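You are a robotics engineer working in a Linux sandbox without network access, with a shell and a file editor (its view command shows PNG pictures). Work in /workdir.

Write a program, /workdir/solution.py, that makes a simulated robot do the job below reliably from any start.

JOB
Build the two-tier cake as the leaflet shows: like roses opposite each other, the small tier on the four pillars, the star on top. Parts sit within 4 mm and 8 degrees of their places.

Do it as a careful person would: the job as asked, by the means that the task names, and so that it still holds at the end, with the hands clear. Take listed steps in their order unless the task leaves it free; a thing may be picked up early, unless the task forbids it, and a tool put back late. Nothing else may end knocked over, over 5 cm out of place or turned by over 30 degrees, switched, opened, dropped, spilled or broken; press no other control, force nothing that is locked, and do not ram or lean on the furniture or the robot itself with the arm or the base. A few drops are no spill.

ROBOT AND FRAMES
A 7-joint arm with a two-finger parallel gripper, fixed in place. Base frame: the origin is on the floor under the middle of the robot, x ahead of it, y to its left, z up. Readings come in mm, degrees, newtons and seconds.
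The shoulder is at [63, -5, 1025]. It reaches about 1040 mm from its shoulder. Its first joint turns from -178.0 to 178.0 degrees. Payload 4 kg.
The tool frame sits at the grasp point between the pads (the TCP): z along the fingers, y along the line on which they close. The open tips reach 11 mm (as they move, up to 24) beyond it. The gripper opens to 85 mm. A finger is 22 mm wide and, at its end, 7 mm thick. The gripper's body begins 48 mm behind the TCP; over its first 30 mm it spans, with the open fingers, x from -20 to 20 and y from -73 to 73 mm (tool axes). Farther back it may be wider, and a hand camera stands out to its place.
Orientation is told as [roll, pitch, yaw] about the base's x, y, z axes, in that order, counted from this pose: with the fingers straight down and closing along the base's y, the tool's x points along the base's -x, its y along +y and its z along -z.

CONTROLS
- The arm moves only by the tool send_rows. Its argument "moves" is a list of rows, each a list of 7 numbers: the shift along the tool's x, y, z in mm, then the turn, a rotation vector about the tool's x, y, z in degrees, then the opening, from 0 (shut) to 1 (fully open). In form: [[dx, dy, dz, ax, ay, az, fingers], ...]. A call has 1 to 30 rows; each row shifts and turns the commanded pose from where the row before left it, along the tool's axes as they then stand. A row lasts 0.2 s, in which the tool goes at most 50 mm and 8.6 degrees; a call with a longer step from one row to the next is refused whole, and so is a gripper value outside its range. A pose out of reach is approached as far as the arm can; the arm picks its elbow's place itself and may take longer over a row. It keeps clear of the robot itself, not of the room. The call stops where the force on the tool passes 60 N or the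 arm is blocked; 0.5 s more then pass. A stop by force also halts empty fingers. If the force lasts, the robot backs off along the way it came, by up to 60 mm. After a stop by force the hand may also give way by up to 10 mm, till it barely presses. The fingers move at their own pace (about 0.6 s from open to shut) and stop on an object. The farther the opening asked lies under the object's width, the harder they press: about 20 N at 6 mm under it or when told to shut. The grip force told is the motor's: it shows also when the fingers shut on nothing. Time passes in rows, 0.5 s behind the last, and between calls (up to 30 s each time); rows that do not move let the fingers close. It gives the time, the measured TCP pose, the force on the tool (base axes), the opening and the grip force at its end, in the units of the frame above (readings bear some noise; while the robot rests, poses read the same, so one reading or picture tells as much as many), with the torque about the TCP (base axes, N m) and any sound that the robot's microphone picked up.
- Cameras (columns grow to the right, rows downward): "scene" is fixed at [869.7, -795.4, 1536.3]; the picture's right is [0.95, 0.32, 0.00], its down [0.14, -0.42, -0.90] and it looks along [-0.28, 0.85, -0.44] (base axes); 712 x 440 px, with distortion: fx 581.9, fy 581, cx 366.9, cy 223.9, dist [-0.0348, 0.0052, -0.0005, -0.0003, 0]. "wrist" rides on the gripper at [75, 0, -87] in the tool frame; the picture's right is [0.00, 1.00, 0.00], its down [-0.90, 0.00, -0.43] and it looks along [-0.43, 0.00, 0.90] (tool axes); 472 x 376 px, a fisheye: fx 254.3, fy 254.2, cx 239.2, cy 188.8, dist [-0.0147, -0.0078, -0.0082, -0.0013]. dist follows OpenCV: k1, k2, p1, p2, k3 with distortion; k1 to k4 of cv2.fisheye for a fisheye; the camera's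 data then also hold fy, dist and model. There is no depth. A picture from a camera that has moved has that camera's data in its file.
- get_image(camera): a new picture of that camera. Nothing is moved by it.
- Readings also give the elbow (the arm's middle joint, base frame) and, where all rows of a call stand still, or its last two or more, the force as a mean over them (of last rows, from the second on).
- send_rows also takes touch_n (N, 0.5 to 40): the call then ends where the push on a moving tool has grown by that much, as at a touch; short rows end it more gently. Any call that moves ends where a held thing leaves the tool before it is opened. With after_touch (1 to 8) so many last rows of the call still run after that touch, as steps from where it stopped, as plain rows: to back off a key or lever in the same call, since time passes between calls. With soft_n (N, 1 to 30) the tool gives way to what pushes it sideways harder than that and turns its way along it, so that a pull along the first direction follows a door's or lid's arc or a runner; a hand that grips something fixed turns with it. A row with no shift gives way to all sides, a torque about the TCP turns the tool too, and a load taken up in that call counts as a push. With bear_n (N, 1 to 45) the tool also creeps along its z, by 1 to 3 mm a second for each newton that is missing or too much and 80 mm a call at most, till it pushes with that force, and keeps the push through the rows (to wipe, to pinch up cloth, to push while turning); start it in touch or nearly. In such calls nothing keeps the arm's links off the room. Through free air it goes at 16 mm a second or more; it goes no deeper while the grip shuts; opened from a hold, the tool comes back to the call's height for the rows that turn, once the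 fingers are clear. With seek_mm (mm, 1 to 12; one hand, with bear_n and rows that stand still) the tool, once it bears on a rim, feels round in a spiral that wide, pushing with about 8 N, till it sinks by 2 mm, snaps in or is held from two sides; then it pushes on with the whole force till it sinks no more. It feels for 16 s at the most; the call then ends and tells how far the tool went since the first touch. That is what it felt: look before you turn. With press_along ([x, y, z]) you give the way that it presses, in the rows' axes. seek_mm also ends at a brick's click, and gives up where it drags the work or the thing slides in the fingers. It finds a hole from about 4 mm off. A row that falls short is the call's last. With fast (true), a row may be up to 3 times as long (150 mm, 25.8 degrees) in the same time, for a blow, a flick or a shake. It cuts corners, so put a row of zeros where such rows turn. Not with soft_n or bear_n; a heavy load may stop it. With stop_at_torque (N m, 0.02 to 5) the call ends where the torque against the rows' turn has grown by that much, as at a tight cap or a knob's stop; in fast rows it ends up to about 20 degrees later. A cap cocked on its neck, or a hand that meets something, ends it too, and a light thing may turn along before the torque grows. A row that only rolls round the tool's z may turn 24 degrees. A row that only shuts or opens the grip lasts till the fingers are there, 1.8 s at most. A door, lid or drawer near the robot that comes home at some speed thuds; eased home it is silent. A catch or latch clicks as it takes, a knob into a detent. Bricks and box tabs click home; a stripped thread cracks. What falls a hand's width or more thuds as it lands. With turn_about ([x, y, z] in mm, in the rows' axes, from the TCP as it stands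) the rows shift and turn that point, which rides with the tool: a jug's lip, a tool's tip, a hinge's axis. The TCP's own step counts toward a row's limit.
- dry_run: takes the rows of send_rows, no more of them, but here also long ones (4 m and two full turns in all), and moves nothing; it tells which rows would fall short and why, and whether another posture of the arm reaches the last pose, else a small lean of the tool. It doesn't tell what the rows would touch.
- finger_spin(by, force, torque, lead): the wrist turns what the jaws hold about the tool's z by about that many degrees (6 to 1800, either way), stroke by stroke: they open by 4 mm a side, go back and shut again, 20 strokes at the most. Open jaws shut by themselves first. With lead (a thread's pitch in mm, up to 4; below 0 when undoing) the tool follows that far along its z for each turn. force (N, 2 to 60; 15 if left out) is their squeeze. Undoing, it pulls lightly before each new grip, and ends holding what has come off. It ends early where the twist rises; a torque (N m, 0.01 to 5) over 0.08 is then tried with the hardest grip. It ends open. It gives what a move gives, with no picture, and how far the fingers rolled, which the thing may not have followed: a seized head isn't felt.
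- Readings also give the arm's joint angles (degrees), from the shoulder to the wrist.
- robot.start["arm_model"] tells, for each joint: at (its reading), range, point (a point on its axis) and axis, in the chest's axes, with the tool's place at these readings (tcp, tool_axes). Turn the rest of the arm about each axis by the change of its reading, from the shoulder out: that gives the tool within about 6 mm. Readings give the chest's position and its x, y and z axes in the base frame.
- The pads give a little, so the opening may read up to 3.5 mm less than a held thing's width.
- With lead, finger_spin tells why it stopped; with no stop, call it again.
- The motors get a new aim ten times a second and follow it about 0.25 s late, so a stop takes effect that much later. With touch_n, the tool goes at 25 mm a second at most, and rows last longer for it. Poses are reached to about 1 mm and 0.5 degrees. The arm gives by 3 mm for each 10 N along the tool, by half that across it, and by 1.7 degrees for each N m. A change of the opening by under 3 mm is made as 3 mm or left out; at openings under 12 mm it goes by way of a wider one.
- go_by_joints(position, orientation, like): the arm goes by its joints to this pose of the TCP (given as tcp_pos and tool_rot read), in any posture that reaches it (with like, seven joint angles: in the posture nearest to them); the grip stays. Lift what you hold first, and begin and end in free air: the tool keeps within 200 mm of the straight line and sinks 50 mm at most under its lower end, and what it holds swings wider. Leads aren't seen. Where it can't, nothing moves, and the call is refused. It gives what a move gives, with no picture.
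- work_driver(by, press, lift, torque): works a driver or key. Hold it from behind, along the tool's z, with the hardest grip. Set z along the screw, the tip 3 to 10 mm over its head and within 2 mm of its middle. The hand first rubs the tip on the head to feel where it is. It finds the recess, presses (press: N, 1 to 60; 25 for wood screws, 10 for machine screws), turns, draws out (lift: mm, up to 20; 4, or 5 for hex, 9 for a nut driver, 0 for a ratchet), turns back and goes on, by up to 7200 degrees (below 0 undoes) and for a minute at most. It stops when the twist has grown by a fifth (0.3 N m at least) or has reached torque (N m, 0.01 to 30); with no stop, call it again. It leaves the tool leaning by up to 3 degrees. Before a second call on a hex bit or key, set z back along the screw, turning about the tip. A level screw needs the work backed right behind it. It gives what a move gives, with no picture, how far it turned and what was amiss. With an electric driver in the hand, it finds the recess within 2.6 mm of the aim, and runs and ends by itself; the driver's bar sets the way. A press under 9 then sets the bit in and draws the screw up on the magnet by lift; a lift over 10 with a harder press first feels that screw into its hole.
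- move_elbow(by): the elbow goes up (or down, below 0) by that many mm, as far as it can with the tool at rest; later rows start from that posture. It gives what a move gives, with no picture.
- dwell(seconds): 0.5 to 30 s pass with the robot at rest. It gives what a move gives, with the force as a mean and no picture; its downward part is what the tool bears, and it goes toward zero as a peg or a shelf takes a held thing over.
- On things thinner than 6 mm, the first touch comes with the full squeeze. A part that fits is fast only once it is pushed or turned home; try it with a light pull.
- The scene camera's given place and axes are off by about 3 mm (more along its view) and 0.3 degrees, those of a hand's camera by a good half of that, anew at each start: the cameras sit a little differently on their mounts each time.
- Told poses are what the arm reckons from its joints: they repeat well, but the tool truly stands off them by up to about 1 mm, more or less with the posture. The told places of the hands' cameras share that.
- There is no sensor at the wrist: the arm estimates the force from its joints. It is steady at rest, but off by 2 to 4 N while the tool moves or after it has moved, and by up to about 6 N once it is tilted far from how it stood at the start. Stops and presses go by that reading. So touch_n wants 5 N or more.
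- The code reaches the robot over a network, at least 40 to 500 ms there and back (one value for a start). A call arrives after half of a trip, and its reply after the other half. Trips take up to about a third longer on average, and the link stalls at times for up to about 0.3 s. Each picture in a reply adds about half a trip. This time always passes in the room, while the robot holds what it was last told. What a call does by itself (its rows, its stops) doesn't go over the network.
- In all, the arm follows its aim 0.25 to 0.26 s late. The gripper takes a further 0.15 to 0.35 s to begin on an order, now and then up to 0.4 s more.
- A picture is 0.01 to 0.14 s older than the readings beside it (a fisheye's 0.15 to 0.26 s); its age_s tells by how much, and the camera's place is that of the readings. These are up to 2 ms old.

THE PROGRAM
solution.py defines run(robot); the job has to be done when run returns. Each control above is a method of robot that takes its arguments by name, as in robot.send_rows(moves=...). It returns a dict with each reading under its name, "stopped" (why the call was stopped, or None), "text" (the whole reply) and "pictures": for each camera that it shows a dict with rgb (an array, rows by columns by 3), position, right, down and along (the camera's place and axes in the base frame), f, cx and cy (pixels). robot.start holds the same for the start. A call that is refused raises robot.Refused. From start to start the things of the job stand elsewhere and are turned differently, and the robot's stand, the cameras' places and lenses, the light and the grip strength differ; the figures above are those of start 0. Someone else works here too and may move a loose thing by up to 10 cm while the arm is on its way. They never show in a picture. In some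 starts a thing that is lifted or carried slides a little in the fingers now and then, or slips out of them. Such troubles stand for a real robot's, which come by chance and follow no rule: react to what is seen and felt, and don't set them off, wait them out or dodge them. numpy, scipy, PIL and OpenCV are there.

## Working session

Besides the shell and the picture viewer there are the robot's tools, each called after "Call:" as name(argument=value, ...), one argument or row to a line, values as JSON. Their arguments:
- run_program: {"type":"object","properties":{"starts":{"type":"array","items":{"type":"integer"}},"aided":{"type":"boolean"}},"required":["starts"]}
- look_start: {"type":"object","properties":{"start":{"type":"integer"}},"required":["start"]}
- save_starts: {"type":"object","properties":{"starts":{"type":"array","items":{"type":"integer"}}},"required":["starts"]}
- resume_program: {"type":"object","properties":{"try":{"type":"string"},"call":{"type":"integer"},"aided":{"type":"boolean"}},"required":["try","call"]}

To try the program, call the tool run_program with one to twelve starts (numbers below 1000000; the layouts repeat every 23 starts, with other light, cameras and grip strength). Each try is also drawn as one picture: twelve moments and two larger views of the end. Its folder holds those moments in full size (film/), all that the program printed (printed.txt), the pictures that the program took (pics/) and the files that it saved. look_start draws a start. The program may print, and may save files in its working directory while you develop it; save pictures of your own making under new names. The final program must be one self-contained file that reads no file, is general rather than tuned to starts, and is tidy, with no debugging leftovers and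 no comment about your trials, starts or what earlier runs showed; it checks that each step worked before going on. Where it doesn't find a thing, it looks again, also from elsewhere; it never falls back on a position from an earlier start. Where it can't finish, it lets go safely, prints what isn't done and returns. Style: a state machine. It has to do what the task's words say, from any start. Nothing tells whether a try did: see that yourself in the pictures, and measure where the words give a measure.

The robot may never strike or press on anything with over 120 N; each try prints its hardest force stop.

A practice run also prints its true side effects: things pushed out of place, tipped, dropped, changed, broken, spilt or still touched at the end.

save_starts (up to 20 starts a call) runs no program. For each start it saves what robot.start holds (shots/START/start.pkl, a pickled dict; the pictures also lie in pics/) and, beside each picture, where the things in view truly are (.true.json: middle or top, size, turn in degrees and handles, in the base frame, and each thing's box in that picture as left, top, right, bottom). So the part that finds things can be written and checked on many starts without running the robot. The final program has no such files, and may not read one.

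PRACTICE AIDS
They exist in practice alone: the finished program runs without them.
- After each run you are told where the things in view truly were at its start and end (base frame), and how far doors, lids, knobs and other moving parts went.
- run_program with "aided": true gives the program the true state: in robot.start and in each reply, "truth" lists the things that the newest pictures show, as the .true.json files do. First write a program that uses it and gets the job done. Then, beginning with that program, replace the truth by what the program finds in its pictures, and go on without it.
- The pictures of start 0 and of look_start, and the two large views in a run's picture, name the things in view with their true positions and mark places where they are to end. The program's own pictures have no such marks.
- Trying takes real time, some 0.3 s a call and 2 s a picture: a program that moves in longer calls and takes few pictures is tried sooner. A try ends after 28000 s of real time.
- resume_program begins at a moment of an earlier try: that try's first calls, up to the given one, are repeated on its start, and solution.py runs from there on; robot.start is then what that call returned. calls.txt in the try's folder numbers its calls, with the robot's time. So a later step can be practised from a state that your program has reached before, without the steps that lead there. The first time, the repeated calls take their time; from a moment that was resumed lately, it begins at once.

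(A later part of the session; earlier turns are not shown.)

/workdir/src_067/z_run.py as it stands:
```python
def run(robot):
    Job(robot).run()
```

```bash
cd /workdir && cat src/g_plan.py
```

```text
# --------------------------------------------------------------------------------------
# The parts and the room
# --------------------------------------------------------------------------------------
class Kind:
    """A sort of part. Round pieces (start, end, radius) along its axis enclose it."""

    def __init__(self, pieces, shape=None, sockets=()):
        self.pieces, self.shape, self.sockets, self.tip = pieces, shape, sockets, pieces[-1][1]
        self.rolls = np.arange(0.0, 360.0, 180.0 if shape is STAR_SHAPE else 5.0)
        self.spheres = np.pad(np.concatenate([
            ring(radius, 12 if radius < 30 else 36) + along * Z for start, end, radius in pieces
            for along in np.linspace(start, end, 2 + int((end - start) / 15))]), ((0, 0), (0, 1)))

    def solids(self, pose):
        if self is STAR:
            return [Cylinder(pose.p, pose.R[:, 1], STAR_RADIUS + 2, -6, 6),
                    Cylinder(pose.p, pose.axis, 6, 0, STAR_TIP)]
        return [Cylinder(pose.p, pose.axis, radius, start, end)
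                for start, end, radius in self.pieces]


ROSE = Kind([(ROSE_TOP, ROSE_BASE, ROSE_RADIUS), (ROSE_BASE, ROSE_TIP, 2.5)], None,
            RACK_ROSE_SOCKETS)
PILLAR = Kind([(PILLAR_TOP, PILLAR_CAP, 4.0), (PILLAR_CAP, PILLAR_BASE, PILLAR_RADIUS),
               (PILLAR_BASE, PILLAR_TIP, 5.5)], PILLAR_SHAPE, RACK_PILLAR_SOCKETS)
STAR = Kind([(-STAR_RADIUS, STAR_RADIUS, STAR_RADIUS), (STAR_RADIUS, STAR_TIP, 2.5)], STAR_SHAPE,
            [(0.0, 0.0)])
TIER = Kind([(0.0, PLATE_THICKNESS, PLATE_RADIUS), (PLATE_THICKNESS, TIER_HEIGHT, TIER_RADIUS + 3)])
SEATED = {ROSE: ROSE_TIP - ROSE_BASE, PILLAR: PILLAR_TIP - PILLAR_BASE, STAR: 47.0}   # tips' depths


class Load(namedtuple("Load", "kind hold width opening cost")):
    """A part in the hand: its pose in the tool frame, its width between the pads, and the
    opening with which the fingers come and go."""

    def squared(self):
        """The load once the pads have turned a rose that they met a little askew."""
        axis = self.hold.axis
        rotation = tilting(axis, axis * [1, 0, 1]) if abs(axis[1]) < sin(50) else np.eye(3)
        return self._replace(hold=Pose(self.hold.p, rotation @ self.hold.R))


def loads(kind, width, slants, depths, offsets=(0,), along=0.0, skew=0.0, spare=SPARE_OPENING):
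    """Ways to hold a part by the point that far along its axis, skew to the pads by that angle.

    Slants (from the fingers to the axis) and depths (beyond the TCP) come with their costs."""
    return [Load(kind, Pose(np.array([offset, 0.0, depth]), turn(Z, skew) @ turn(Y, slant))
                 .times(Pose(-along * Z, np.eye(3))), width, width + spare,
                 slants[slant] + depths[depth] + abs(offset) / 10)
            for slant, depth, offset in itertools.product(slants, depths, offsets)]


# For inserting, a part is held so that the wrist camera sees its tip. Any hold will do for
# laying it down somewhere better: by the head's sides, by the stem, or by the head's ends.
ANY_SLANT = {side * slant: abs(slant - 90) / 60 for side in (-1, 1) for slant in range(30, 166, 15)}
STEEP_SLANT = {side * slant: abs(slant - 90) / 30 for side in (-1, 1) for slant in (72, 90, 108)}
TO_INSERT = {
    ROSE: loads(ROSE, 26.0, {20: 0.0, 28: 0.1, 12: 0.3, 36: 0.7}, {15: 0.0, 19: 0.5}, (0, -3)),
    PILLAR: loads(PILLAR, 22.0, {0: 0.0, 12: 0.5}, {0: 0.0, 8: 0.5}),
    STAR: loads(STAR, STAR_THICKNESS, {0: 0.0, 12: 0.7, 24: 1.5, 36: 2.5},
                {16: 0.0, 6: 0.6, -4: 1.4}),
}
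TO_LAY = {
    ROSE: loads(ROSE, 26.0, ANY_SLANT, {16: 0.0, 20: 0.6, 23: 1.5})
    + loads(ROSE, 5.0, ANY_SLANT, {16: 1.5, 19: 1.8, 22: 2.5}, (0, -6, 6), 28.0, spare=7.5)
    + loads(ROSE, 5.0, ANY_SLANT, {18: 3.0, 21: 3.5}, (0, -7, 7), 33.0, spare=7.5)
    + [load for skew in (-25, 25)
       for load in loads(ROSE, 5.0, STEEP_SLANT, {18: 3.5, 21: 4.0}, (0,), 28.0, skew, 17.0)]
    + [load for side in (-1, 1) for skew, width, depth, cost in (
        (25, 27, 19, 2.1), (45, 27, 19, 2.6), (90, 20, 28, 6.0))
       for load in loads(ROSE, width, STEEP_SLANT, {depth: cost}, (0, -5, 5), skew=side * skew)],
}


# The small tier bears little squeeze, so its plate is only wedged: it lies on the lower
# fingertip and levers against the upper pad. While the fingers close in, the lower one tips the
# plate about the stand's far edge. Stages: opening, plate's tilt, hand's pitch.
WEDGE_STAGES = [(66.0, -2.0, 0.0), (50.0, 3.0, 0.0), (36.0, 4.0, 2.0), (24.0, 5.5, 4.0),
                (13.0, 6.5, 7.0), (13.0, 10.0, 3.0)]
WEDGE_REACH, WEDGE_GAP, WEDGE_TILT, RELEASE = 53.0, 7.5, 13.0, (24.0, -1.2)
TIER_LIFT, TIER_HOVER = 25.0, 22.0
LEAST_SQUEEZE, MOST_SQUEEZE, MOST_DROOP = 8.0, 14.0, 20.0

# Joint angles by way of which the folded arm passes the mast and reaches out behind it.
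ROUND_THE_MAST = [[60, -20, 0, 95, 0, 100, 90], [60, -50, 0, 95, 0, 110, 90],
                  [165, -50, 0, 95, 0, 110, 90], [168, -15, 0, 95, 0, 95, 90],
                  [168, 25, 20, 100, 40, 70, 20], [165, 45, 45, 110, 60, 75, -50]]


class Wedge(namedtuple("Wedge", "angle offset side")):
    """A hold on the plate from that angle in the tier's frame, that far off the tier's middle."""

    @property
    def overhang(self):
        """How far the fingertip's nearest point passes the tier's middle."""
        return self.offset - np.clip(self.offset, -FINGER_WIDTH / 2, FINGER_WIDTH / 2)

    def way(self, tier):
        """From the point that bears the plate to the tier's middle."""
        return -tier.R @ heading(self.angle - np.degrees(np.arcsin(self.overhang / WEDGE_REACH)))

    def tipped(self, tier, tilt):
        """The level tier, raised on the hand's side about the far edge of its stand."""
        way = self.way(tier)
        return tier.turned(np.cross(Z, way), tilt, tier.p + STAND_RADIUS * way)

    def tool(self, tier, opening, tilt, pitch=0.0):
        """The tool pose whose lower fingertip bears the tipped plate."""
        tipped, pitched = self.tipped(tier, tilt), turn(np.cross(Z, self.way(tier)), pitch)
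        forward, up = -pitched @ tier.R @ heading(np.float64(self.angle)), pitched @ Z
        left = np.cross(up, forward)
        tip = tipped.p - WEDGE_REACH * self.way(tipped) + (self.offset - self.overhang) * left
        return Pose(tip - finger_tip(opening) * forward + opening / 2 * up,
                    axes(forward, self.side * left))

    def load(self):
        """The tier as it is likely to hang in this hold."""
        tier, droop = Pose(np.zeros(3), np.eye(3)), np.interp(abs(self.offset), [12, 45], [13, 9])
        hold = self.tool(tier, WEDGE_GAP, droop).inverse().times(self.tipped(tier, droop))
        return Load(TIER, hold, WEDGE_GAP, RELEASE[0], 0.0)


# A way to carry the small tier to its seat, its pose on the pillars. The arm takes its posture at
# the gate (joint angles); the ways lead from there to the plate, on with it, and back from it.
Carry = namedtuple("Carry", "kinematics wedge seat gate way_in way_over way_out")


def perched(seat, axis):
    """The tier tilted to that axis, with its lowest hole on its pillar's peg."""
    holes, rotation = flat(PILLAR_HOLES) + PLATE_THICKNESS / 2 * Z, tilting(Z, axis) @ seat.R
    low = holes[(holes @ rotation[2]).argmin()]
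    return Pose(seat.apply(low) - rotation @ low + PILLAR_RADIUS * length(axis[:2]) * Z, rotation)


def perching_tool(seat, hold, tool):
    """The tool pose, turned from the given one only about z, that perches the held tier."""
    tier = tool.times(hold)
    yaw = seat.yaw - bearing(tilting(tier.axis, Z) @ tier.R[:, 0])
    return perched(seat, turn(Z, yaw) @ tier.axis).times(hold.inverse())


# The tool pose to begin with, the tool's stroke from there, and the rose's shift by it.
Push = namedtuple("Push", "tool stroke shift")


def lift(grasp, load):
    """The way up with the load: out of its socket, or else back the way the fingers came."""
    standing = grasp.times(load.hold).axis[2] < -0.8
    if standing or grasp.axis[2] > -0.7:
        return (HOVER + max(SOCKET_DEPTH, standing * SEATED[load.kind])) * Z
    return -APPROACH * grasp.axis


def around(part, hold, rolls):
    """The tool poses that hold the part in that way, rolled about the part's axis."""
    return [Pose(part.p, part.R @ roll).times(hold.inverse()) for roll in turn(Z, rolls)]


def upright(kind, tip, across=X):
    """The pose of a part that stands with its tip there."""
    return Pose(tip + kind.tip * Z, axes(-Z, across))


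def in_sockets(kind, bench):
    """The poses in which parts of that kind stand in the rack."""
    return [upright(kind, bench.apply([x, y, RACK_HEIGHT - SOCKET_DEPTH]), bench.R[:, 0])
            for x, y in kind.sockets]


def sits_well(part, seat):
    distance, angle = part.gap(seat)
    return distance < 3.8 and angle < 6


def fixtures(bench):
    """The furniture and the fixed things that stand by the rack."""
    left, right, front, back = RACK_OUTLINE
    far = 2000.0
    return {
        "counter": [Box(bench, (COUNTER_END, far), (COUNTER_FRONT, far), (-far, 0))],
        "rack": [Box(bench, (left, right), (front, back), (0, RACK_HEIGHT))],
        "side table": [Box(bench, (-far, COUNTER_END + 15), (-270, far), (-far, -20))],
        "shelf": [Box(bench, (COUNTER_END - 100, far), (425, far), (0, 315))],
        "fountain kit": [Box(bench, (161, 212), (-79, 77), (0, 10)),
                         Cylinder(bench.apply([184, -48, 0]), Z, 14, 0, 152),
                         Cylinder(bench.apply([184, 42, 0]), Z, 27, 0, 156),
                         Cylinder(bench.apply([332, 12, 0]), Z, 95, 0, 45),
                         Box(bench, (440, far), (COUNTER_FRONT, far), (0, 200)),
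                         Box(bench, (280, far), (205, far), (0, 290))],
    }


def cake_solids(cake):
    return [Cylinder(cake.p, Z, CAKE_RADIUS + 2, -CAKE_HEIGHT, 1),
            Cylinder(cake.p, Z, BOARD_RADIUS, -CAKE_HEIGHT, 14 - CAKE_HEIGHT)]


def leaflet_solids(face):
    half = LEAFLET_WIDTH / 2 + 6
    return [Box(face, (-half, half), (0, LEAFLET_LENGTH + 6), (-120, 4))]


# --------------------------------------------------------------------------------------
# Planning
# --------------------------------------------------------------------------------------
def evolve(costs, start, spread, rounds=12):
    """A random search from start for the parameters with the least cost."""
    random, best = np.random.default_rng(0), start[None]
    for index in range(rounds):
        trials = np.concatenate([best, best.mean(0) + 0.85 ** index
                                 * random.normal(scale=spread, size=(24,) + start.shape)])
        best = trials[np.argsort(costs(trials))[:4]]
    return best[0]


def wanted_gaps(places, ends):
    """How clear of things a way should stay, given the gaps at its two ends."""
    return np.minimum(18, np.minimum(ends[0] - 2 + 0.2 * length(places - places[0]),
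                                     ends[1] - 2 + 0.2 * length(places - places[-1])))


class Planner:
    """Chooses poses and ways that are in reach and clear of things: {name: solids}."""

    def __init__(self, arm):
        self.arm, self.kinematics, self.things = arm, arm.kinematics, {}

    def gaps(self, poses, opening, load=None, ignored=()):
        """For each tool pose, how far the hand and its load stay from everything."""
        spheres = hand_spheres(opening)
        if load is not None:
            held = load.kind.spheres.copy()
            held[:, :3] = load.hold.apply(held[:, :3])
            spheres = np.vstack([spheres, held])
        solids = [solid for name, solids in self.things.items() if name not in ignored
                  for solid in solids]
        return clearance(solids, *stacked(poses), spheres)

    def room(self, points, ignored):
        """How far each point is from the nearest thing."""
        return np.min([solid.distance(points) for name, solids in self.things.items()
                       if name not in ignored for solid in solids], axis=0)

    def in_sight(self, eye, points, name):
        """Which points of the thing of that name no other thing hides from the eye."""
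        rays = points[:, None] + (eye - points)[:, None] * np.linspace(0.05, 1, 40)[:, None]
        return self.room(rays, [name]).min(1) > 1

    def costs(self, options, opening, least, ample, load=None, ignored=()):
        """The cost of each option, a list of tool poses: inf if too tight or out of reach.

        The fingertips may brush the counter."""
        count = len(options[0])
        poses = [pose for option in options for pose in option]
        result = self.kinematics.strain(poses).reshape(-1, count).max(1)
        tightness = np.zeros(len(options))
        loose = [name for name in self.things if name not in ("counter", "rack", *ignored)]
        for (names, enough, limit), stage in itertools.product(
                ((["counter"], least + 3, least - 2.5), (["rack"], least + 3, least - 0.5),
                 (loose, ample, least)), range(count)):
            alive = np.flatnonzero(np.isfinite(result))
            if len(alive):
                gaps = self.gaps([options[i][stage] for i in alive], opening, load,
                                 [name for name in self.things if name not in names])
                tightness[alive] = np.maximum(tightness[alive], (enough - gaps) / (enough - least))
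                result[alive[gaps < limit]] = np.inf
        return result + 3 * np.minimum(tightness, 1 + tightness / 8) ** 2

    def detours(self, poses):
        """The cost of the wrist's turn from where it is to each pose."""
        joints = self.kinematics.solve(*stacked([self.arm.aim] + poses))[0]
        return np.abs(joints[1:] - joints[0])[:, 4:].max(1) / 180

    def viewpoint(self, eye, target, load=None):
        """A tool pose from which the camera, at or near eye, shows the target well; or None."""
        rows = {-0.25: 0.0, -0.05: 0.1, -0.45: 0.3}
        choices = list(itertools.product(rows, np.arange(0.0, 360.0, 20.0)))
        for rise, pull in ((0, 0), (30, 0), (0, 50), (60, 0), (0, 100), (110, 0), (40, 150)):
            place = eye + rise * Z - pull * self.kinematics.outward(eye)
            poses = [Pose(place, axes(target - place, heading(roll)) @ axes([0, row, 1], X).T)
                     .times(self.arm.camera.inverse()) for row, roll in choices]
            costs = self.costs([[pose] for pose in poses], self.arm.opening, 20, 35, load)
            costs += self.detours(poses) + [rows[row] for row, _ in choices]
            if costs.min() < 4:
                return poses[costs.argmin()]
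        return None

    def ways(self, start, goal):
        """Curves from start to goal, the most direct first."""
        joints = self.kinematics.solve(*stacked([start, goal]))[0]
        distance = length(goal.p - start.p)
        inward = -self.kinematics.outward((start.p + goal.p) / 2)
        for rise, pull, (early, late) in itertools.product(
                (0, 50, 110, 180, 270), (0, 110, -110), ((0, 1), (0.25, 0.75), (0.5, 1), (0, 0.5))):
< truncated lines 295-361 >
...f path is not None:
                return path
        return None

    def home(self, towards=None):
        """An easy pose high over the counter's front."""
        outward = self.kinematics.outward(self.arm.aim.p if towards is None else towards)
        return Pose(self.kinematics.shoulder + 430 * outward + 190 * Z,
                    axes(-Z * cos(15) + outward * sin(15), outward))

    def travel(self, goal, load=None):
        if not self.try_travel(goal, load):
            raise Trouble("no clear way to the next pose")

    def try_travel(self, goal, load=None):
        """Moves through free air to the goal, if need be by way of another posture.

        False if there is no way."""
        arm = self.arm
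        self.mend_posture(load)
        path = self.route(arm.aim, goal, load)
        if path is None or not arm.reaches(path):
            self.reset_posture(load)
            path = self.route(arm.aim, goal, load)
            if path is None or not arm.reaches(path):
                return False
        if not arm.glide(path):
            raise Trouble(f"the arm did not arrive ({arm.stopped})")
        return True

    def mend_posture(self, load):
        """Keeps the elbow high over the things: it drifts down, most with the shoulder flipped."""
        arm = self.arm
        if abs(arm.joints[2]) > 90:
            self.reset_posture(load)
        usual = self.kinematics.solve(*stacked([arm.aim]))[0][0]
        sag = self.kinematics.upper * (cos(usual[1]) - cos(arm.joints[1]))
        if sag > MOST_SAG:
            note('elbow', round(sag))
            arm.raise_elbow(sag)

    def reset_posture(self, load):
        arm, home = self.arm, self.home()
        path = self.route(arm.aim, home, load)
        if path is None or not arm.reaches(path):
            path = self.route(arm.aim, Pose(home.p, arm.aim.R), load)
        if path is None or not (arm.glide(path) or arm.pose.p[2] > home.p[2] - 40):
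            raise Trouble("no clear way up")
        arm.jump(home, self.kinematics.solve(*stacked([home]))[0][0])

    def pick_options(self, name, parts, load, rolls):
        """The tool poses that take the part, at any of its poses, in that way; and their costs."""
        grasps = [grasp for part in parts for grasp in around(part, load.hold, rolls)]
        options = [[grasp.shifted(share * way)
                    for way in (-APPROACH * grasp.axis, lift(grasp, load))
                    for share in (0.4, 1.0)] + [grasp] for grasp in grasps]
        return grasps, load.cost + self.costs(options, load.opening, 2, 12, ignored=[name])

    def insert_options(self, load, hole, depth, across):
        """The tool poses that hold the load with its tip in the hole's mouth, and their costs."""
        tools = around(upright(load.kind, hole, across), load.hold, load.kind.rolls)
        options = [[tool.shifted(-depth * Z), tool.shifted(-depth * Z - 30 * tool.axis),
                    tool.shifted(HOVER * Z), tool.shifted(1.7 * HOVER * Z)] for tool in tools]
        return tools, self.costs(options, load.opening, 4, 14)

    def resting_places(self, name, kind, bench):
        """(cost, pose) wherever the part could lie free, the best to take it from first."""
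        others = [solid for key, solids in self.things.items() for solid in solids
                  if key not in (name, "counter", "rack")]
        height = kind.pieces[0][2] + 1.5
        spots = [(x, -52, RACK_HEIGHT + height) for x in range(-100, 101, 25)]
        spots += [(x, y, height) for x in range(-110, 111, 55) for y in (90, 130, 170)]
        parts = [Pose(bench.apply(spot), axes(heading(bench.yaw + angle), Z))
                 for spot in spots for angle in np.arange(0.0, 360.0, 22.5)]
        free = np.minimum(clearance(others, *stacked(parts), kind.spheres), 12 + 9 * clearance(
            self.things["rack"], *stacked(parts), kind.spheres))
        parts = [part for part, gap in zip(parts, free) if gap > 14]
        again = np.min([self.pick_options(name, parts, load, np.array([0.0, 180.0]))[1]
                        .reshape(-1, 2).min(1) for load in TO_INSERT[kind]], axis=0)
        costs = np.minimum(again, 6.0) + (np.maximum(45 - free[free > 14], 0) / 20) ** 2
        return [(costs[i], parts[i]) for i in np.argsort(costs)]

    def lay_options(self, name, load, places):
        """The tool poses that lay the load at one of these resting places, and their costs."""
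        tools, costs = self.pick_options(name, [part for _, part in places],
                                         load._replace(cost=0.0), np.array([0.0, 180.0]))
        return tools, costs + np.repeat([cost for cost, _ in places], 2)

    def plan_pick(self, name, part, choices, onward):
        """The cheapest (cost, tool pose, load), counting the cost onward(load); inf if none."""
        best = (np.inf, None, None)
        for load in sorted(choices, key=lambda load: load.cost):
            if load.cost >= best[0]:
                break
            rolls = load.kind.rolls
            rolls = rolls[stacked(around(part, load.hold, rolls))[1][:, 2, 2] < -0.1]
            if not len(rolls):
                continue
            grasps, costs = self.pick_options(name, [part], load, rolls)
            costs += self.detours(grasps) / 3
            if costs.min() < best[0]:
                total = costs.min() + onward(load.squared())
                best = min(best, (total, grasps[costs.argmin()], load), key=lambda plan: plan[0])
        return best

    def openness(self, heads, name):
        """How much room the hand would have over a rose's head at each place, from 0 to 3."""
        rooms = self.room(heads[..., None, :] + np.outer([0, 50, 100], Z), [name, "counter"])
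        return np.minimum(rooms / [40, 70, 90], 1).sum(-1)

    def shifts(self, name, rose):
        """The level shifts that would bring a lying rose into the open, the best first."""
        counter = self.things["counter"][0]
        ways = heading(counter.frame.yaw + np.arange(0.0, 360.0, 15.0))
        shifts = np.concatenate([far * ways for far in np.arange(25.0, 120.0, 5.0)])
        track = rose.p + np.linspace(0, 1, 12)[:, None, None] * shifts
        room = self.room(track, [name, "counter"])
        gains = self.openness(track[-1], name) - self.openness(rose.p, name)
        inland = (counter.half - np.abs(counter.frame.local(track[-1])))[:, :2].min(1)
        rolling = np.abs(np.cross(unit(shifts), rose.axis)[:, 2])
        usable = ((room.min(0) > np.minimum(room[0], ROSE_RADIUS) - 1.5) & (gains > 0.3)
                  & (inland > 22 + 25 * rolling))
        return shifts[usable][np.argsort((length(shifts) / 40 - gains)[usable])]

    def pushes(self, name, rose, shift, trials):
        """For each trial: the tool pose behind the rose, its stroke, its cost and its spare room.

        A trial holds the fingertips' place behind, beside and over the rose's foot, and the
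        hand's two tilts and its roll."""
        way, foot = unit(shift), rose.p - self.things["counter"][0].distance(rose.p) * Z
        tips = foot + np.clip(trials[:, :3], (20, -7, 4), (65, 7, 14)) @ [-way, np.cross(Z, way), Z]
        rotations = (turn(flat(trials[:, 3:5]), length(trials[:, 3:5])) @ turn(Z, trials[:, 5])
                     @ FINGERS_DOWN)
        places = tips - finger_tip(0) * rotations[..., 2]
        free = clearance(self.things[name], places, rotations, hand_spheres(0))
        strokes = shift + np.outer(free, way)
        stages = [(places - back * rotations[..., 2], ()) for back in (0, 20, APPROACH)]
        stages += [(places + share * strokes, [name]) for share in (0.25, 0.5, 0.75, 1.0)]
        spare = np.array([self.gaps(list(map(Pose, stage, rotations)), 0, ignored=ignored) - 1.5
                          for stage, ignored in stages]
                         + [self.kinematics.margins(stage, rotations) for stage, _ in stages[::2]])
        costs = (np.logaddexp(0, 2 - spare) ** 2).sum(0)
        return list(map(Pose, places, rotations)), strokes, costs, spare.min(0)

    def plan_push(self, name, rose):
        """The Push by which the shut fingers bring a rose into the open, or None."""
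        random, tried = np.random.default_rng(0), []
        for shift in self.shifts(name, rose):
            if all(angle_between(shift, other) > 20 for other in tried):
                tried.append(shift)
                pushes = functools.partial(self.pushes, name, rose, shift)
                trials = random.uniform((25, -7, 6, -50, -50, 0), (60, 7, 14, 50, 50, 360),
                                        (300, 6))
                found = [evolve(lambda trials: pushes(trials)[2], start, [10, 4, 3, 15, 15, 25])
                         for start in trials[np.argsort(pushes(trials)[2])[:2]]]
                for tool, stroke, _, spare in zip(*pushes(np.array(found))):
                    if spare > 0:
                        return Push(tool, stroke, shift)
        return None

    def level_route(self, kinematics, start, goal, opening, load=None):
        """A roomy way for a hand that turns only about z on it, or None."""
        whole = Rotation.from_matrix(start.R.T @ goal.R).as_rotvec()

        def curve(t, bends):
            return (start.p + t * (goal.p - start.p) + bends[:, :3],
                    turn(Z, bends[:, 3]) @ start.R @ Rotation.from_rotvec(t * whole).as_matrix())

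        return self.bent_way(kinematics, curve, [0, 0, 70, 0], [60, 60, 60, 12], opening, load)

    def tolls(self, kinematics, poses, opening):
        """What the tightness of each level pose near the plate costs: inf if it can't be taken."""
        margins = kinematics.margins(*stacked(poses))
        tolls = np.where(margins > 0.5, 7 * np.exp(-np.maximum(margins, 0) / 3), np.inf)
        for ignored, weight in ((["small tier"], 0.0), (["small tier", "counter", "stand"], 4.0)):
            alive = np.flatnonzero(np.isfinite(tolls))
            if len(alive):
                gaps = self.gaps([poses[i] for i in alive], opening, ignored=ignored)
                tolls[alive] += weight * np.exp(-np.maximum(gaps, 0) / 3)
                tolls[alive[gaps <= 1.5]] = np.inf
        return tolls

    def beside_plate(self, kinematics, tool, opening, tier, way):
        """The pose from which the fingers slide level, about along way, to the tool pose."""
        column, best = Cylinder(tier.p, Z, PLATE_RADIUS, -15, 40), (np.inf, None)
        for angle in (0, -25, 25, -50, 50, -70, 70):
            path = [tool.shifted(-far * turn(Z, angle) @ way) for far in np.arange(5.0, 80.0, 5.0)]
            out = clearance([column], *stacked(path), hand_spheres(opening)) > 5
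            path = path[:out.argmax() + 1]
            toll = self.tolls(kinematics, path + [path[-1].shifted(30 * Z)], opening).max()
            if out.any() and toll + abs(angle) / 100 < best[0]:
                best = toll + abs(angle) / 100, path[-1]
        return best[1]

    def gate(self, kinematics, tool):
        """The joint angles for a pose high above the tool's, where there is room to spare."""
        poses = [Pose(np.array([tool.p[0] + x, tool.p[1] + y, COUNTER_HEIGHT + z]), tool.R)
                 for x, y, z in itertools.product((0, -70, 70, 140), (0, -70, 70), (310, 370))]
        joints, costs = kinematics.solve(*stacked(poses))
        costs += length(stacked(poses)[0] - tool.p) / 200
        costs += 9 * (self.gaps(poses, FULL_OPENING) < 50)
        return joints[costs.argmin()]

    def with_tier(self, tier):
        """A planner for the room with the small tier standing there, or in the hand (None)."""
        other = Planner(self.arm)
        other.things = {**self.things, "small tier": TIER.solids(tier) if tier else []}
        return other

    def way_over(self, kinematics, start, seat, load):
        """The way of the held tier to over its seat, or None."""
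        hover = perching_tool(seat, load.hold, start).shifted(TIER_HOVER * Z)
        if np.isinf(self.tolls(kinematics, [start, hover], load.width).max()):
            return None
        return self.with_tier(None).level_route(kinematics, start, hover, load.width, load)

    def carry(self, kinematics, wedge, tier, seat):
        """The carry with that wedge, or None if one of its ways is not found."""
        wide = WEDGE_STAGES[0][0]
        entry, end = wedge.tool(tier, *WEDGE_STAGES[0]), wedge.tool(seat, *RELEASE)
        before = self.beside_plate(kinematics, entry, wide, tier, wedge.way(tier))
        after = self.beside_plate(kinematics, end, RELEASE[0], seat, end.axis)
        held = [wedge.tool(tier, *stage) for stage in WEDGE_STAGES[4:] + [(WEDGE_GAP, WEDGE_TILT)]]
        if before is None or after is None or np.isinf(self.tolls(kinematics, held, 13.0).max()):
            return None
        gate = self.gate(kinematics, before)
        top = Pose(*kinematics.tools(gate))
        over = self.way_over(kinematics, held[-1].shifted(TIER_LIFT * Z), seat, wedge.load())
        way_in = over and self.with_tier(tier).level_route(kinematics, top, before, wide)
        way_out = way_in and self.with_tier(seat).level_route(kinematics, after, top, RELEASE[0])
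        return way_out and Carry(kinematics, wedge, seat, gate, way_in, over, [after] + way_out)

    def carries(self, postures, tier, seat):
        """Yields ways to carry the small tier to its seat, the best first and no two much alike."""
        wedges = [Wedge(angle, offset * sign, side) for angle in np.arange(0.0, 360.0, 3.0)
                  for offset in (3, 11, 19, 27, 36, 45, 53) for sign in (-1, 1) for side in (-1, 1)]
        entries = [wedge.tool(tier, *WEDGE_STAGES[0]) for wedge in wedges]
        seats = [nearest_quarter(seat, tier.yaw + angle) for angle in (0, -90, 90)]
        drafts = []
        for kinematics, goal in itertools.product(postures, seats):
            tolls = self.tolls(kinematics, entries, WEDGE_STAGES[0][0])
            usable = [wedge for wedge, toll in zip(wedges, tolls) if np.isfinite(toll)]
            if usable:
                ends = [wedge.tool(goal, *RELEASE) for wedge in usable]
                costs = (tolls[np.isfinite(tolls)] + self.tolls(kinematics, ends, RELEASE[0])
                         + 0.5 * kinematics.behind + abs(wrap(goal.yaw - tier.yaw)) / 120)
                drafts += [(cost + (wedge.offset / 30) ** 2, kinematics, wedge, goal)
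                           for cost, wedge in zip(costs, usable) if np.isfinite(cost)]
        tried = []
        for _, kinematics, wedge, goal in sorted(drafts, key=lambda draft: draft[0]):
            mark = np.array([wedge.angle / 5, wedge.offset / 12, wedge.side, kinematics.behind * 2,
                             goal.yaw])
            if all(np.abs(mark - other).max() > 1 for other in tried):
                tried.append(mark)
                carry = self.carry(kinematics, wedge, tier, goal)
                if carry is not None:
                    yield carry
```

```bash
cd /workdir && cat src/d_arm.py && sed -n 1,183p src/a_head.py
```

```text
# --------------------------------------------------------------------------------------
# Moving the arm
# --------------------------------------------------------------------------------------
class Arm:
    """The robot in absolute poses: pose is the measured one, aim the commanded one."""

    def __init__(self, robot):
        self.robot = robot
        self.kinematics = Kinematics(robot.start)
        self.mount = np.zeros(6)
        self.read(robot.start)
        self.aim = self.pose
        self.asked = min(self.opening, FULL_OPENING)
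        self.camera = self.pose.inverse().times(
            View(robot.start["pictures"]["wrist"], self.pose, self.opening, self.mount).told)

    def read(self, reply):
        rotation = Rotation.from_euler("xyz", reply["tool_rot"], degrees=True).as_matrix()
        self.pose = Pose(np.array(reply["tcp_pos"], float), rotation @ FINGERS_DOWN)
        self.opening, self.squeeze = reply["grip_width"], reply["grip_force"]
        self.force = np.array(reply["ft_force"], float)
        self.joints = np.array(reply["joint angles"], float)
        self.stopped = reply.get("stopped")

    def rows(self, path):
        result = []
        for before, after in zip([self.aim] + path, path):
            step = before.inverse().times(after)
            swing = Rotation.from_matrix(step.R).as_rotvec(degrees=True)
            result.append([float(v) for v in (*step.p, *swing, self.asked / FULL_OPENING)])
        return result

    def follow(self, path, **guard):
        """Goes through the poses, a row each. False if the arm was stopped or fell short."""
        path = path + path[-1:]
        for first in range(0, len(path), 30):
            piece = path[first:first + 30]
            self.read(self.robot.send_rows(moves=self.rows(piece), **guard))
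            self.aim = piece[-1]
            distance, angle = self.pose.gap(self.aim)
            if self.stopped or distance > 6 or angle > 3:
                self.aim = self.pose
                return False
        return True

    def straight(self, goal, step=20.0, swing=6.0, **guard):
        return self.follow(line(self.aim, goal, step, swing), **guard)

    def feel(self, path, force):
        """Follows the path slowly. False if the tool bears on something before it is through."""
        unloaded = self.force
        for _ in range(6):
            if self.follow(path, touch_n=force):
                return True
            path = path[np.argmin([length(pose.p - self.aim.p) for pose in path]) + 1:]
            if not path or length(path[-1].p - self.aim.p) < 2.5:
                return True
            if ("held thing left" in (self.stopped or "")
                    or (unloaded - self.force) @ unit(path[0].p - self.aim.p) > 0.6 * force + 2):
                break
        return False

    def glide(self, path, step=45.0, swing=8.0):
        """Follows a finely sampled path with a soft start and end."""
        gaps = np.array([a.gap(b) for a, b in zip([self.aim] + path, path)])
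        effort = np.r_[0, np.cumsum(np.maximum(gaps[:, 0] / step, gaps[:, 1] / swing) + 1e-6)]
        count = int(np.ceil(effort[-1])) + 3
        speeds = np.minimum(np.minimum(np.arange(1, count + 1), np.arange(count, 0, -1)) / 3, 1)
        poses, result = [self.aim] + path, []
        for mark in np.interp(np.cumsum(speeds) / speeds.sum() * effort[-1], effort,
                              np.arange(len(poses))):
            index = min(int(mark), len(path) - 1)
            step_between = poses[index].inverse().times(poses[index + 1])
            share = mark - index
            swing_between = Rotation.from_matrix(step_between.R).as_rotvec()
            result.append(poses[index].times(Pose(
                share * step_between.p, Rotation.from_rotvec(share * swing_between).as_matrix())))
        return self.follow(result)

    def reaches(self, path):
        """Asks the robot whether it can follow the path from its present posture."""
        picks = np.unique(np.linspace(0, len(path) - 1, min(len(path), 28)).round().astype(int))
        reply = self.robot.dry_run(moves=self.rows([path[i] for i in picks]))
        return "fall short" not in reply["text"]

    def jump(self, goal, like):
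        """Changes the posture; for free air only."""
        orientation = Rotation.from_matrix(goal.R @ FINGERS_DOWN).as_euler("xyz", degrees=True)
        try:
            self.read(self.robot.go_by_joints(position=goal.p.tolist(),
                                              orientation=orientation.tolist(),
                                              like=[float(angle) for angle in like]))
        except self.robot.Refused:
            return False
        arrived = not self.stopped and self.pose.gap(goal)[0] < 6
        self.aim = goal if arrived else self.pose
        return arrived

    def hop(self, joints):
        return self.jump(Pose(*self.kinematics.tools(joints)), joints)

    def raise_elbow(self, by):
        self.read(self.robot.move_elbow(by=float(by)))
        if self.stopped:
            self.aim = self.pose

    def grip(self, opening):
        self.asked = float(np.clip(opening, 0, FULL_OPENING))
        self.read(self.robot.send_rows(moves=self.rows([self.aim])))
        if self.stopped:
            self.aim = self.pose

    def rest(self):
        self.read(self.robot.dwell(seconds=0.5))

    def look(self):
        """A picture from the wrist, once the arm has come to rest."""
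        self.rest()
        picture = self.robot.get_image(camera="wrist")["pictures"]["wrist"]
        view = View(picture, self.pose, self.opening, self.mount)
        view.tool = view.told.times(self.camera.inverse())
        return view


"""Builds the two-tier cake of the leaflet: roses, pillars, small tier, star.

Lengths are in mm, angles in degrees, places in the robot's base frame unless noted.
"""
import enum
import functools
import itertools
from collections import namedtuple

import cv2
import numpy as np
from scipy import ndimage
from scipy.optimize import least_squares
from scipy.spatial.transform import Rotation

# --------------------------------------------------------------------------------------
# Dimensions of the kit and of the hand
# --------------------------------------------------------------------------------------
COUNTER_HEIGHT = 850.0          # nominal; measured anew from the large tier
CAKE_HEIGHT, CAKE_RADIUS, BOARD_RADIUS = 82.0, 101.0, 125.0
ROSE_HOLES = [(78.0, 0), (0, 78.0), (-78.0, 0), (0, -78.0)]
PILLAR_HOLES = [(46.7, 46.7), (-46.7, 46.7), (-46.7, -46.7), (46.7, -46.7)]
ROSE_HOLE, PILLAR_HOLE, PLATE_HOLE, STAR_HOLE = 6.9, 12.1, 10.3, 7.5    # diameters

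# The bench frame has its origin on the counter under the star's socket in the rack,
# x along the rack, away from the cakes, and y towards the wall.
RACK_HEIGHT, SOCKET_DEPTH = 30.0, 25.0
RACK_OUTLINE = (-130.0, 130.0, -82.0, 21.0)
RACK_ROSE_SOCKETS = [(-90.0, -60.0), (-30.0, -60.0), (30.0, -60.0), (90.0, -60.0)]
RACK_PILLAR_SOCKETS = [(-112.0, 0), (-60.0, 0), (60.0, 0), (112.0, 0)]
COUNTER_FRONT, COUNTER_END = -124.0, -665.0
SEARCH_SPOTS = [(150, -50), (20, -50), (-110, -50), (-110, 80), (20, 80), (150, 80), (150, 210),
                (20, 210), (-110, 210), (-240, 100), (-240, -30), (-370, -30), (-370, 100)]
LEAFLET_WIDTH, LEAFLET_LENGTH, LEAFLET_LEAN = 420.0, 303.0, 29.0

# A part's own origin is the point by which it is gripped; its axis runs to its tip.
ROSE_TIP, ROSE_BASE, ROSE_MIDDLE, ROSE_TOP, ROSE_RADIUS = 40.0, 9.5, 1.5, -9.0, 13.0
PILLAR_TIP, PILLAR_BASE, PILLAR_CAP, PILLAR_TOP, PILLAR_RADIUS = 106.0, 36.0, -12.0, -24.0, 11.0
STAR_TIP, STAR_RADIUS, STAR_NOTCH, STAR_THICKNESS = 72.0, 26.0, 11.0, 6.0
PLATE_RADIUS, PLATE_THICKNESS, STAND_HEIGHT, STAND_RADIUS = 82.0, 4.0, 45.0, 36.0
TIER_RADIUS, TIER_HEIGHT = 50.0, 52.0

FULL_OPENING, FINGER_WIDTH = 85.0, 22.0
SPARE_OPENING = 11.0            # how much wider than a part the fingers come and go
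APPROACH, HOVER = 45.0, 20.0    # the last straight way to a part; a tip's height over its hole
MOST_SAG = 35.0                 # of the elbow under its usual place
MAST, MAST_RADIUS, LINK_RADIUS = np.array([-61.0, 174.0]), 30.0, 52.0    # on the robot's stand

X, Y, Z = np.eye(3)
FINGERS_DOWN = np.diag([-1.0, 1.0, -1.0])


class Trouble(Exception):
    """A step did not work; the state machine decides how to go on."""


# --------------------------------------------------------------------------------------
# Geometry
# --------------------------------------------------------------------------------------
def unit(v):
    v = np.asarray(v, float)
    return v / np.maximum(np.linalg.norm(v, axis=-1, keepdims=True), 1e-9)


def length(v):
    return np.linalg.norm(v, axis=-1)


def dot(a, b):
    return np.sum(a * b, axis=-1)


def sin(angle):
    return np.sin(np.radians(angle))


def cos(angle):
    return np.cos(np.radians(angle))


def angle_between(a, b):
    return np.degrees(np.arccos(np.clip(dot(unit(a), unit(b)), -1, 1)))


def heading(angle):
    """The level direction at that angle from the base's x."""
    return np.stack([cos(angle), sin(angle), np.zeros_like(angle, float)], -1)


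def bearing(v):
    return np.degrees(np.arctan2(v[..., 1], v[..., 0]))


def wrap(angle, period=360.0):
    return (angle + period / 2) % period - period / 2


def turn(axis, angle):
    return Rotation.from_rotvec(unit(axis) * np.asarray(angle, float)[..., None],
                                degrees=True).as_matrix()


def axes(z, x):
    """The rotation with that z axis whose x axis is nearest to x."""
    z = unit(z)
    x = unit(x - z * dot(x, z)[..., None])
    z = np.broadcast_to(z, x.shape)
    return np.stack([x, np.cross(z, x), z], -1)


def tilting(start, end):
    """The shortest rotation that takes the direction start to end."""
    return turn(np.cross(start, end) + 1e-9 * X, angle_between(start, end))


def to_segment(point, start, end):
    share = np.clip(dot(point - start, end - start) / (dot(end - start, end - start) + 1e-9), 0, 1)
    return length(start + share[..., None] * (end - start) - point)


def ring(radius, count=24):
    return radius * heading(np.arange(count) * 360.0 / count)


def flat(points):
    """Points of a plane as points in space."""
    return np.pad(np.asarray(points, float), ((0, 0), (0, 1)))


class Pose(namedtuple("Pose", "p R")):
    """A place and a rotation."""

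    def apply(self, points):
        return np.asarray(points, float) @ self.R.T + self.p

    def local(self, points):
        return (np.asarray(points, float) - self.p) @ self.R

    def times(self, other):
        return Pose(self.apply(other.p), self.R @ other.R)

    def inverse(self):
        return Pose(-self.p @ self.R, self.R.T)

    def shifted(self, by):
        return Pose(self.p + by, self.R)

    def turned(self, axis, angle, about):
        rotation = turn(axis, angle)
        return Pose(about + rotation @ (self.p - about), rotation @ self.R)

    def gap(self, other):
        """Distance and angle to another pose."""
        angle = Rotation.from_matrix(self.R.T @ other.R).magnitude()
        return length(other.p - self.p), np.degrees(angle)

    @property
    def yaw(self):
        return bearing(self.R[:, 0])

    @property
    def axis(self):
        return self.R[:, 2]


def level_pose(x, y, z, yaw):
    return Pose(np.array([x, y, z], float), turn(Z, yaw))


def stacked(poses):
    return np.array([pose.p for pose in poses]), np.array([pose.R for pose in poses])


def line(start, goal, step=8.0, swing=4.0):
    """Poses along the straight way from start (left out) to goal."""
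    distance, angle = start.gap(goal)
    count = int(max(1, np.ceil(distance / step), np.ceil(angle / swing)))
    shares = np.arange(1, count + 1)[:, None] / count
    whole = Rotation.from_matrix(start.R.T @ goal.R).as_rotvec()
    rotations = start.R @ Rotation.from_rotvec(shares * whole).as_matrix()
    return [Pose(p, R) for p, R in zip(start.p + shares * (goal.p - start.p), rotations)]
```

```bash
cd /workdir && cat dev/w5.py && cat dev/force.py && cat mk.sh mkfinal.sh && cat runs/067_start88/printed.txt && ls runs | tail -30 && nproc
```

```text
def run(robot):
    arm = Arm.__new__(Arm); arm.robot = robot; arm.read(robot.start); arm.aim = arm.pose; arm.asked = 66.
    wedge = Wedge(*WEDGE); tier0 = level_pose(*CENTRE, 895, -45); way = wedge.way(tier0)
    def truth():
        t = robot.get_image(camera='wrist')['truth']; t = t['things'] if isinstance(t, dict) else t
        t = [x for x in t if 'small' in x['name']][0]
        return level_pose(*t['centre'][:2], 894.5, -45)
    def stage(tier, st):
        if st[0] != arm.asked: arm.grip(st[0])
        arm.straight(wedge.tool(tier, *st), step=2.5, swing=1.5)
    res = {}; offs = []
    for trial in TRIALS:
        mode, tilt, pre = trial
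        tier = truth(); off = (tier.p - tier0.p) * [1, 1, 0]; offs.append(round(off @ way))
        if length(off) > 9: print('off', off); break
        arm.straight(wedge.tool(tier, *WEDGE_STAGES[0]).shifted(-1.5 * way), step=2.5)
        for st in WEDGE_STAGES[1:]: stage(tier, st)
        stage(tier, (pre, tilt, 0))
        if mode == 'grip': arm.grip(7.5)
        elif mode == 'rise': arm.asked = 7.5; arm.follow([arm.aim.shifted(k * Z) for k in (0, 1.5, 3, 4.5)])
        elif mode == 'still': arm.asked = 7.5; arm.follow([arm.aim] * 9)
        elif mode == 'two': arm.grip(10.6); arm.grip(7.5)
        res.setdefault(trial, []).append('%s/%s' % (arm.opening, arm.squeeze))
        arm.straight(arm.aim.shifted(-off - 2 * way), step=1.5)
        tier = tier.shifted(-off - 2 * way)
        for st in [(13, 9, 0)] + WEDGE_STAGES[-2::-1]: stage(tier, st)
    for k, v in res.items(): print(k, ' '.join(v))
    print(offs)
_wp = Job.wedge_plate
def _forced(self):
    global MOST_SQUEEZE
    if self.troubles < 1:
        MOST_SQUEEZE = 1.0
    try: _wp(self)
    finally: MOST_SQUEEZE = 14.0
Job.wedge_plate = _forced
_pr = Job.push_rim
def _spy_rim(self, goal, beyond):
    print('push rim', self.tier.p - goal.p); _pr(self, goal, beyond)
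Job.push_rim = _spy_rim
_mt = Job.measure_tier
def _spy_mt(self):
    _mt(self); print('tier off', self.tier.p - self.stand.p, round(self.tier.yaw))
Job.measure_tier = _spy_mt
#!/bin/bash
# usage: mk.sh [extra files]  -> solution.py (and lib.py for offline use)
cd /workdir; cat src/[a-w]_*.py > lib.py; cat lib.py "$@" > solution.py; python3 -m py_compile solution.py
#!/bin/bash
cd /workdir; cat src/[a-w]_*.py src/z_run.py | grep -v '^ *note(' > solution.py; python3 -m py_compile solution.py
small tier: the fingers press the plate with 14.6 N
small tier: the plate's rim can not be reached
small tier: the fingers press the plate with 1.8 N
small tier: the plate's rim can not be reached
small tier: the fingers press the plate with 0.0 N
small tier: the small tier is not in sight
small tier: the small tier is not in sight
small tier: the small tier is not in sight
small tier: the small tier is not in sight
small tier: the small tier is not in sight
small tier: the small tier is not in sight
Not done: small tier, star
053_start54
053_start55
053_start56
053_start57
053_start59
053_start62
053_start63
053_start64
053_start65
054_start51
055_start65
056_start54
057_start63
058_start60
059_start63
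060_start54
061_start51
062_start51
063_start51
064_start51
065_start51
066_start51
066_start54
066_start63
067_start66
067_start71
067_start74
067_start77
067_start81
067_start88
2
```

```bash
cd /workdir && ls -lt dev | head -40; ls runs | tr '\n' ' '; for f in dev/w1.py dev/w2.py dev/w3.py dev/w4.py; do echo "--- $f"; cat $f; done
```

```text
total 60
-rw-r--r-- 1 agent agent  494 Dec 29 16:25 force.py
-rw-r--r-- 1 agent agent 1583 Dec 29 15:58 w5.py
-rw-r--r-- 1 agent agent 1623 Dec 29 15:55 w4.py
-rw-r--r-- 1 agent agent 1567 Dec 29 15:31 w3.py
-rw-r--r-- 1 agent agent 1260 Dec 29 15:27 w2.py
-rw-r--r-- 1 agent agent  790 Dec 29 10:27 w1.py
-rw-r--r-- 1 agent agent 2493 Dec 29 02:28 hooks.py
-rw-r--r-- 1 agent agent 2085 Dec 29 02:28 x4.py
-rw-r--r-- 1 agent agent  451 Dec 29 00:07 x3.py
-rw-r--r-- 1 agent agent 1533 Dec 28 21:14 run.py
-rw-r--r-- 1 agent agent   82 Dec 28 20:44 skip.py
-rw-r--r-- 1 agent agent 1466 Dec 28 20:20 x1.py
-rw-r--r-- 1 agent agent 1049 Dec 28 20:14 x0.py
-rw-r--r-- 1 agent agent 1857 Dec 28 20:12 x2.py
-rw-r--r-- 1 agent agent 1922 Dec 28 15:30 survey.py
002_start1 004_start1 005_start1 006_start8 007_start23 007_start26 007_start30 007_start34 007_start35 007_start39 007_start40 007_start44 008_start9 009_start9 010_start9 011_start9 012_start0 013_start0 014_start0 015_start0 016_start0 017_start0 018_start0 019_start0 020_start0 021_start0 022_start0 023_start0 024_start0 025_start0 026_start0 027_start9 028_start9 029_start11 030_start11 031_start0 032_start0 033_start0 033_start11 034_start1 034_start10 034_start11 034_start12 034_start13 034_start2 034_start3 034_start4 034_start5 034_start6 034_start7 034_start8 035_start1 035_start12 035_start13 035_start15 035_start17 035_start3 035_start6 035_start7 036_start13 037_start13 038_start13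 039_start13 040_start13 041_start13 042_start0 042_start12 042_start13 042_start14 042_start16 042_start21 042_start22 042_start3 042_start4 042_start5 043_start0 043_start13 043_start16 044_start0 044_start13 045_start0 045_start10 045_start11 045_start12 045_start13 045_start16 045_start8 045_start9 046_start12 046_start17 046_start18 046_start19 046_start2 046_start20 046_start21 046_start8 047_start19 048_start19 049_start19 050_start19 051_start46 051_start49 051_start50 051_start52 051_start53 051_start58 051_start60 051_start61 051_start67 051_start68 052_start113 052_start67 052_start90 053_start47 053_start48 053_start51 053_start54 053_start55 053_start56 053_start57 053_start59 053_start62 053_start63 053_start64 053_start65 054_start51 055_start65 056_start54 057_start63 058_start60 059_start63 060_start54 061_start51 062_start51 063_start51 064_start51 065_start51 066_start51 066_start54 066_start63 067_start66 067_start71 067_start74 067_start77 067_start81 067_start88 --- dev/w1.py
import numpy as np
from scipy.spatial.transform import Rotation
def run(robot):
    R = Rotation.from_euler("xyz", robot.start["tool_rot"], degrees=True).as_matrix() @ np.diag([-1., 1, -1])
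    up = R.T @ [0, 0, 1.]
    def go(rows, w):
        o = robot.send_rows(moves=[[*map(float, r), 0, 0, 0, w / 85] for r in rows])
        return '%s/%s%s' % (o['grip_width'], o['grip_force'], '!' + o['stopped'][:30] if o['stopped'] else '')
    for w in ASKED:
        out = [go([0 * up], w), go([0 * up] * 2, w), go([up * 25 / 7] * 7 + [0 * up], w)]
        o = robot.dwell(seconds=3); out.append('%s/%s' % (o['grip_width'], o['grip_force']))
        out += [go([up * 10] * 4 + [0 * up] + [-up * 10] * 4, w), go([-up * 25 / 7] * 7 + [0 * up], w), go([0 * up], 13)]
        print(w, ' '.join(out))
--- dev/w2.py
import numpy as np
from scipy.spatial.transform import Rotation
def run(robot):
    R = Rotation.from_euler("xyz", robot.start["tool_rot"], degrees=True).as_matrix() @ np.diag([-1., 1, -1])
    up = R.T @ [0, 0, 1.]
    p = np.array(robot.start['tcp_pos'])
    c = min([(115, 503), (115, 433), (150, 468), (185, 574), (221, 397)], key=lambda c: abs(np.hypot(*(c - p[:2])) - 80) + 1000 * (c != CENTRE))
    way = np.r_[c - p[:2], 0]; way = R.T @ way / np.linalg.norm(way)
    def go(rows, w):
        o = robot.send_rows(moves=[[*map(float, r), 0, 0, 0, w / 85] for r in rows])
        return '%s/%s%s' % (o['grip_width'], o['grip_force'], '!' + o['stopped'][17:30] if o['stopped'] else '')
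    for mode, rise in TRIALS:
        s = rise * (up + 0.3 * way); out = []
        if mode == 'before':
            out += [go([s / 5] * 5, 13), go([0 * up], 7.5)]
        elif mode == 'wide':
            out += [go([-3.5 * up], 20), go([s / 5] * 5, 20), go([0 * up], 7.5), go([3.5 * up], 7.5)]
        else:
            out += [go([0 * up], 7.5), go([s / 5] * 5, 7.5), go([0 * up], 7.5)]
        out += [go([0 * up] * 2, 7.5), go([-2.5 * way / 2] * 2 + [-s / 5] * 5, 7.5), go([0 * up], 13)]
        go([2.5 * way / 2] * 2, 13)
        print(mode, rise, ' '.join(out))
--- dev/w3.py

np.set_printoptions(precision=1, suppress=True, linewidth=200)
def run(robot):
    arm = Arm.__new__(Arm); arm.robot = robot; arm.read(robot.start); arm.aim = arm.pose; arm.asked = 66.
    wedge = Wedge(*WEDGE); tier0 = level_pose(*CENTRE, 895, -45)
    entry = wedge.tool(tier0, *WEDGE_STAGES[0]).shifted(-1.5 * wedge.way(tier0))
    print('offset of the program\'s tier', arm.pose.p - entry.p, arm.pose.gap(entry)[1].round(1))
    tier = tier0.shifted(arm.pose.p - entry.p); way = wedge.way(tier0)
    def truth():
        t = robot.get_image(camera='wrist')['truth']; t = t['things'] if isinstance(t, dict) else t
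        t = [x for x in t if 'small' in x['name']][0]
        c = np.array(t['centre'], float); tilt = t.get('tilt', 0)
        foot = c - 26 * (sin(tilt) * way + cos(tilt) * Z)
        lower = -np.sign(arm.pose.R[2, 1]) * Y
        tips = np.array([arm.pose.apply(finger_tip(arm.opening) * Z + arm.opening / 2 * lower + x * X) for x in np.linspace(-11, 11, 12)])
        return '%s/%s t%.0f s%.1f r%.1f' % (arm.opening, arm.squeeze, tilt, (foot - tier0.p) @ way, length(tips - foot).min())
    def stage(st, push=0):
        out = ''
        if st[0] != arm.asked:
            arm.grip(st[0]); out = truth() + ' > '
        arm.straight(wedge.tool(tier, *st).shifted(push * way), step=1.5, swing=1.0)
        print(st, out + truth())
    print(truth())
    for st in SEQ:
        if st == 'close': arm.grip(7.5); print('close', truth())
        elif st == 'wait': robot.dwell(seconds=5); print('wait', truth())
        else: stage(st[:3], *st[3:])
--- dev/w4.py

np.set_printoptions(precision=1, suppress=True, linewidth=200)
def run(robot):
    arm = Arm.__new__(Arm); arm.robot = robot; arm.read(robot.start); arm.aim = arm.pose; arm.asked = 66.
    wedge = Wedge(*WEDGE); tier0 = level_pose(*CENTRE, 895, -45)
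    entry = wedge.tool(tier0, *WEDGE_STAGES[0]).shifted(-1.5 * wedge.way(tier0))
    print('offset of the program\'s tier', arm.pose.p - entry.p, arm.pose.gap(entry)[1].round(1))
    tier = tier0.shifted(arm.pose.p - entry.p); way = wedge.way(tier0)
    def truth():
        t = robot.get_image(camera='wrist')['truth']; t = t['things'] if isinstance(t, dict) else t
        t = [x for x in t if 'small' in x['name']][0]
        c = np.array(t['centre'], float); tilt = t.get('tilt', 0)
        foot = c - 26 * (sin(tilt) * way + cos(tilt) * Z)
        lower = -np.sign(arm.pose.R[2, 1]) * Y
        tips = np.array([arm.pose.apply(finger_tip(arm.opening) * Z + arm.opening / 2 * lower + x * X) for x in np.linspace(-11, 11, 12)])
        return '%s/%s t%.0f s%.1f r%.1f' % (arm.opening, arm.squeeze, tilt, (foot - tier0.p) @ way, length(tips - foot).min())
    def stage(st, push=0):
        out = ''
        if st[0] != arm.asked:
            arm.grip(st[0]); pass
        arm.straight(wedge.tool(tier, *st).shifted(push * way), step=1.5, swing=1.0)
        if st[0]==66: print(st, truth())
    print(truth())
    for st in SEQ:
        if st == 'close': arm.grip(7.5); print('close', truth())
        elif st == 'pull': tier = tier.shifted(-TIER_SLIP * way)
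        elif st == 'wait': robot.dwell(seconds=5); print('wait', truth())
        else: stage(st[:3], *st[3:])
```

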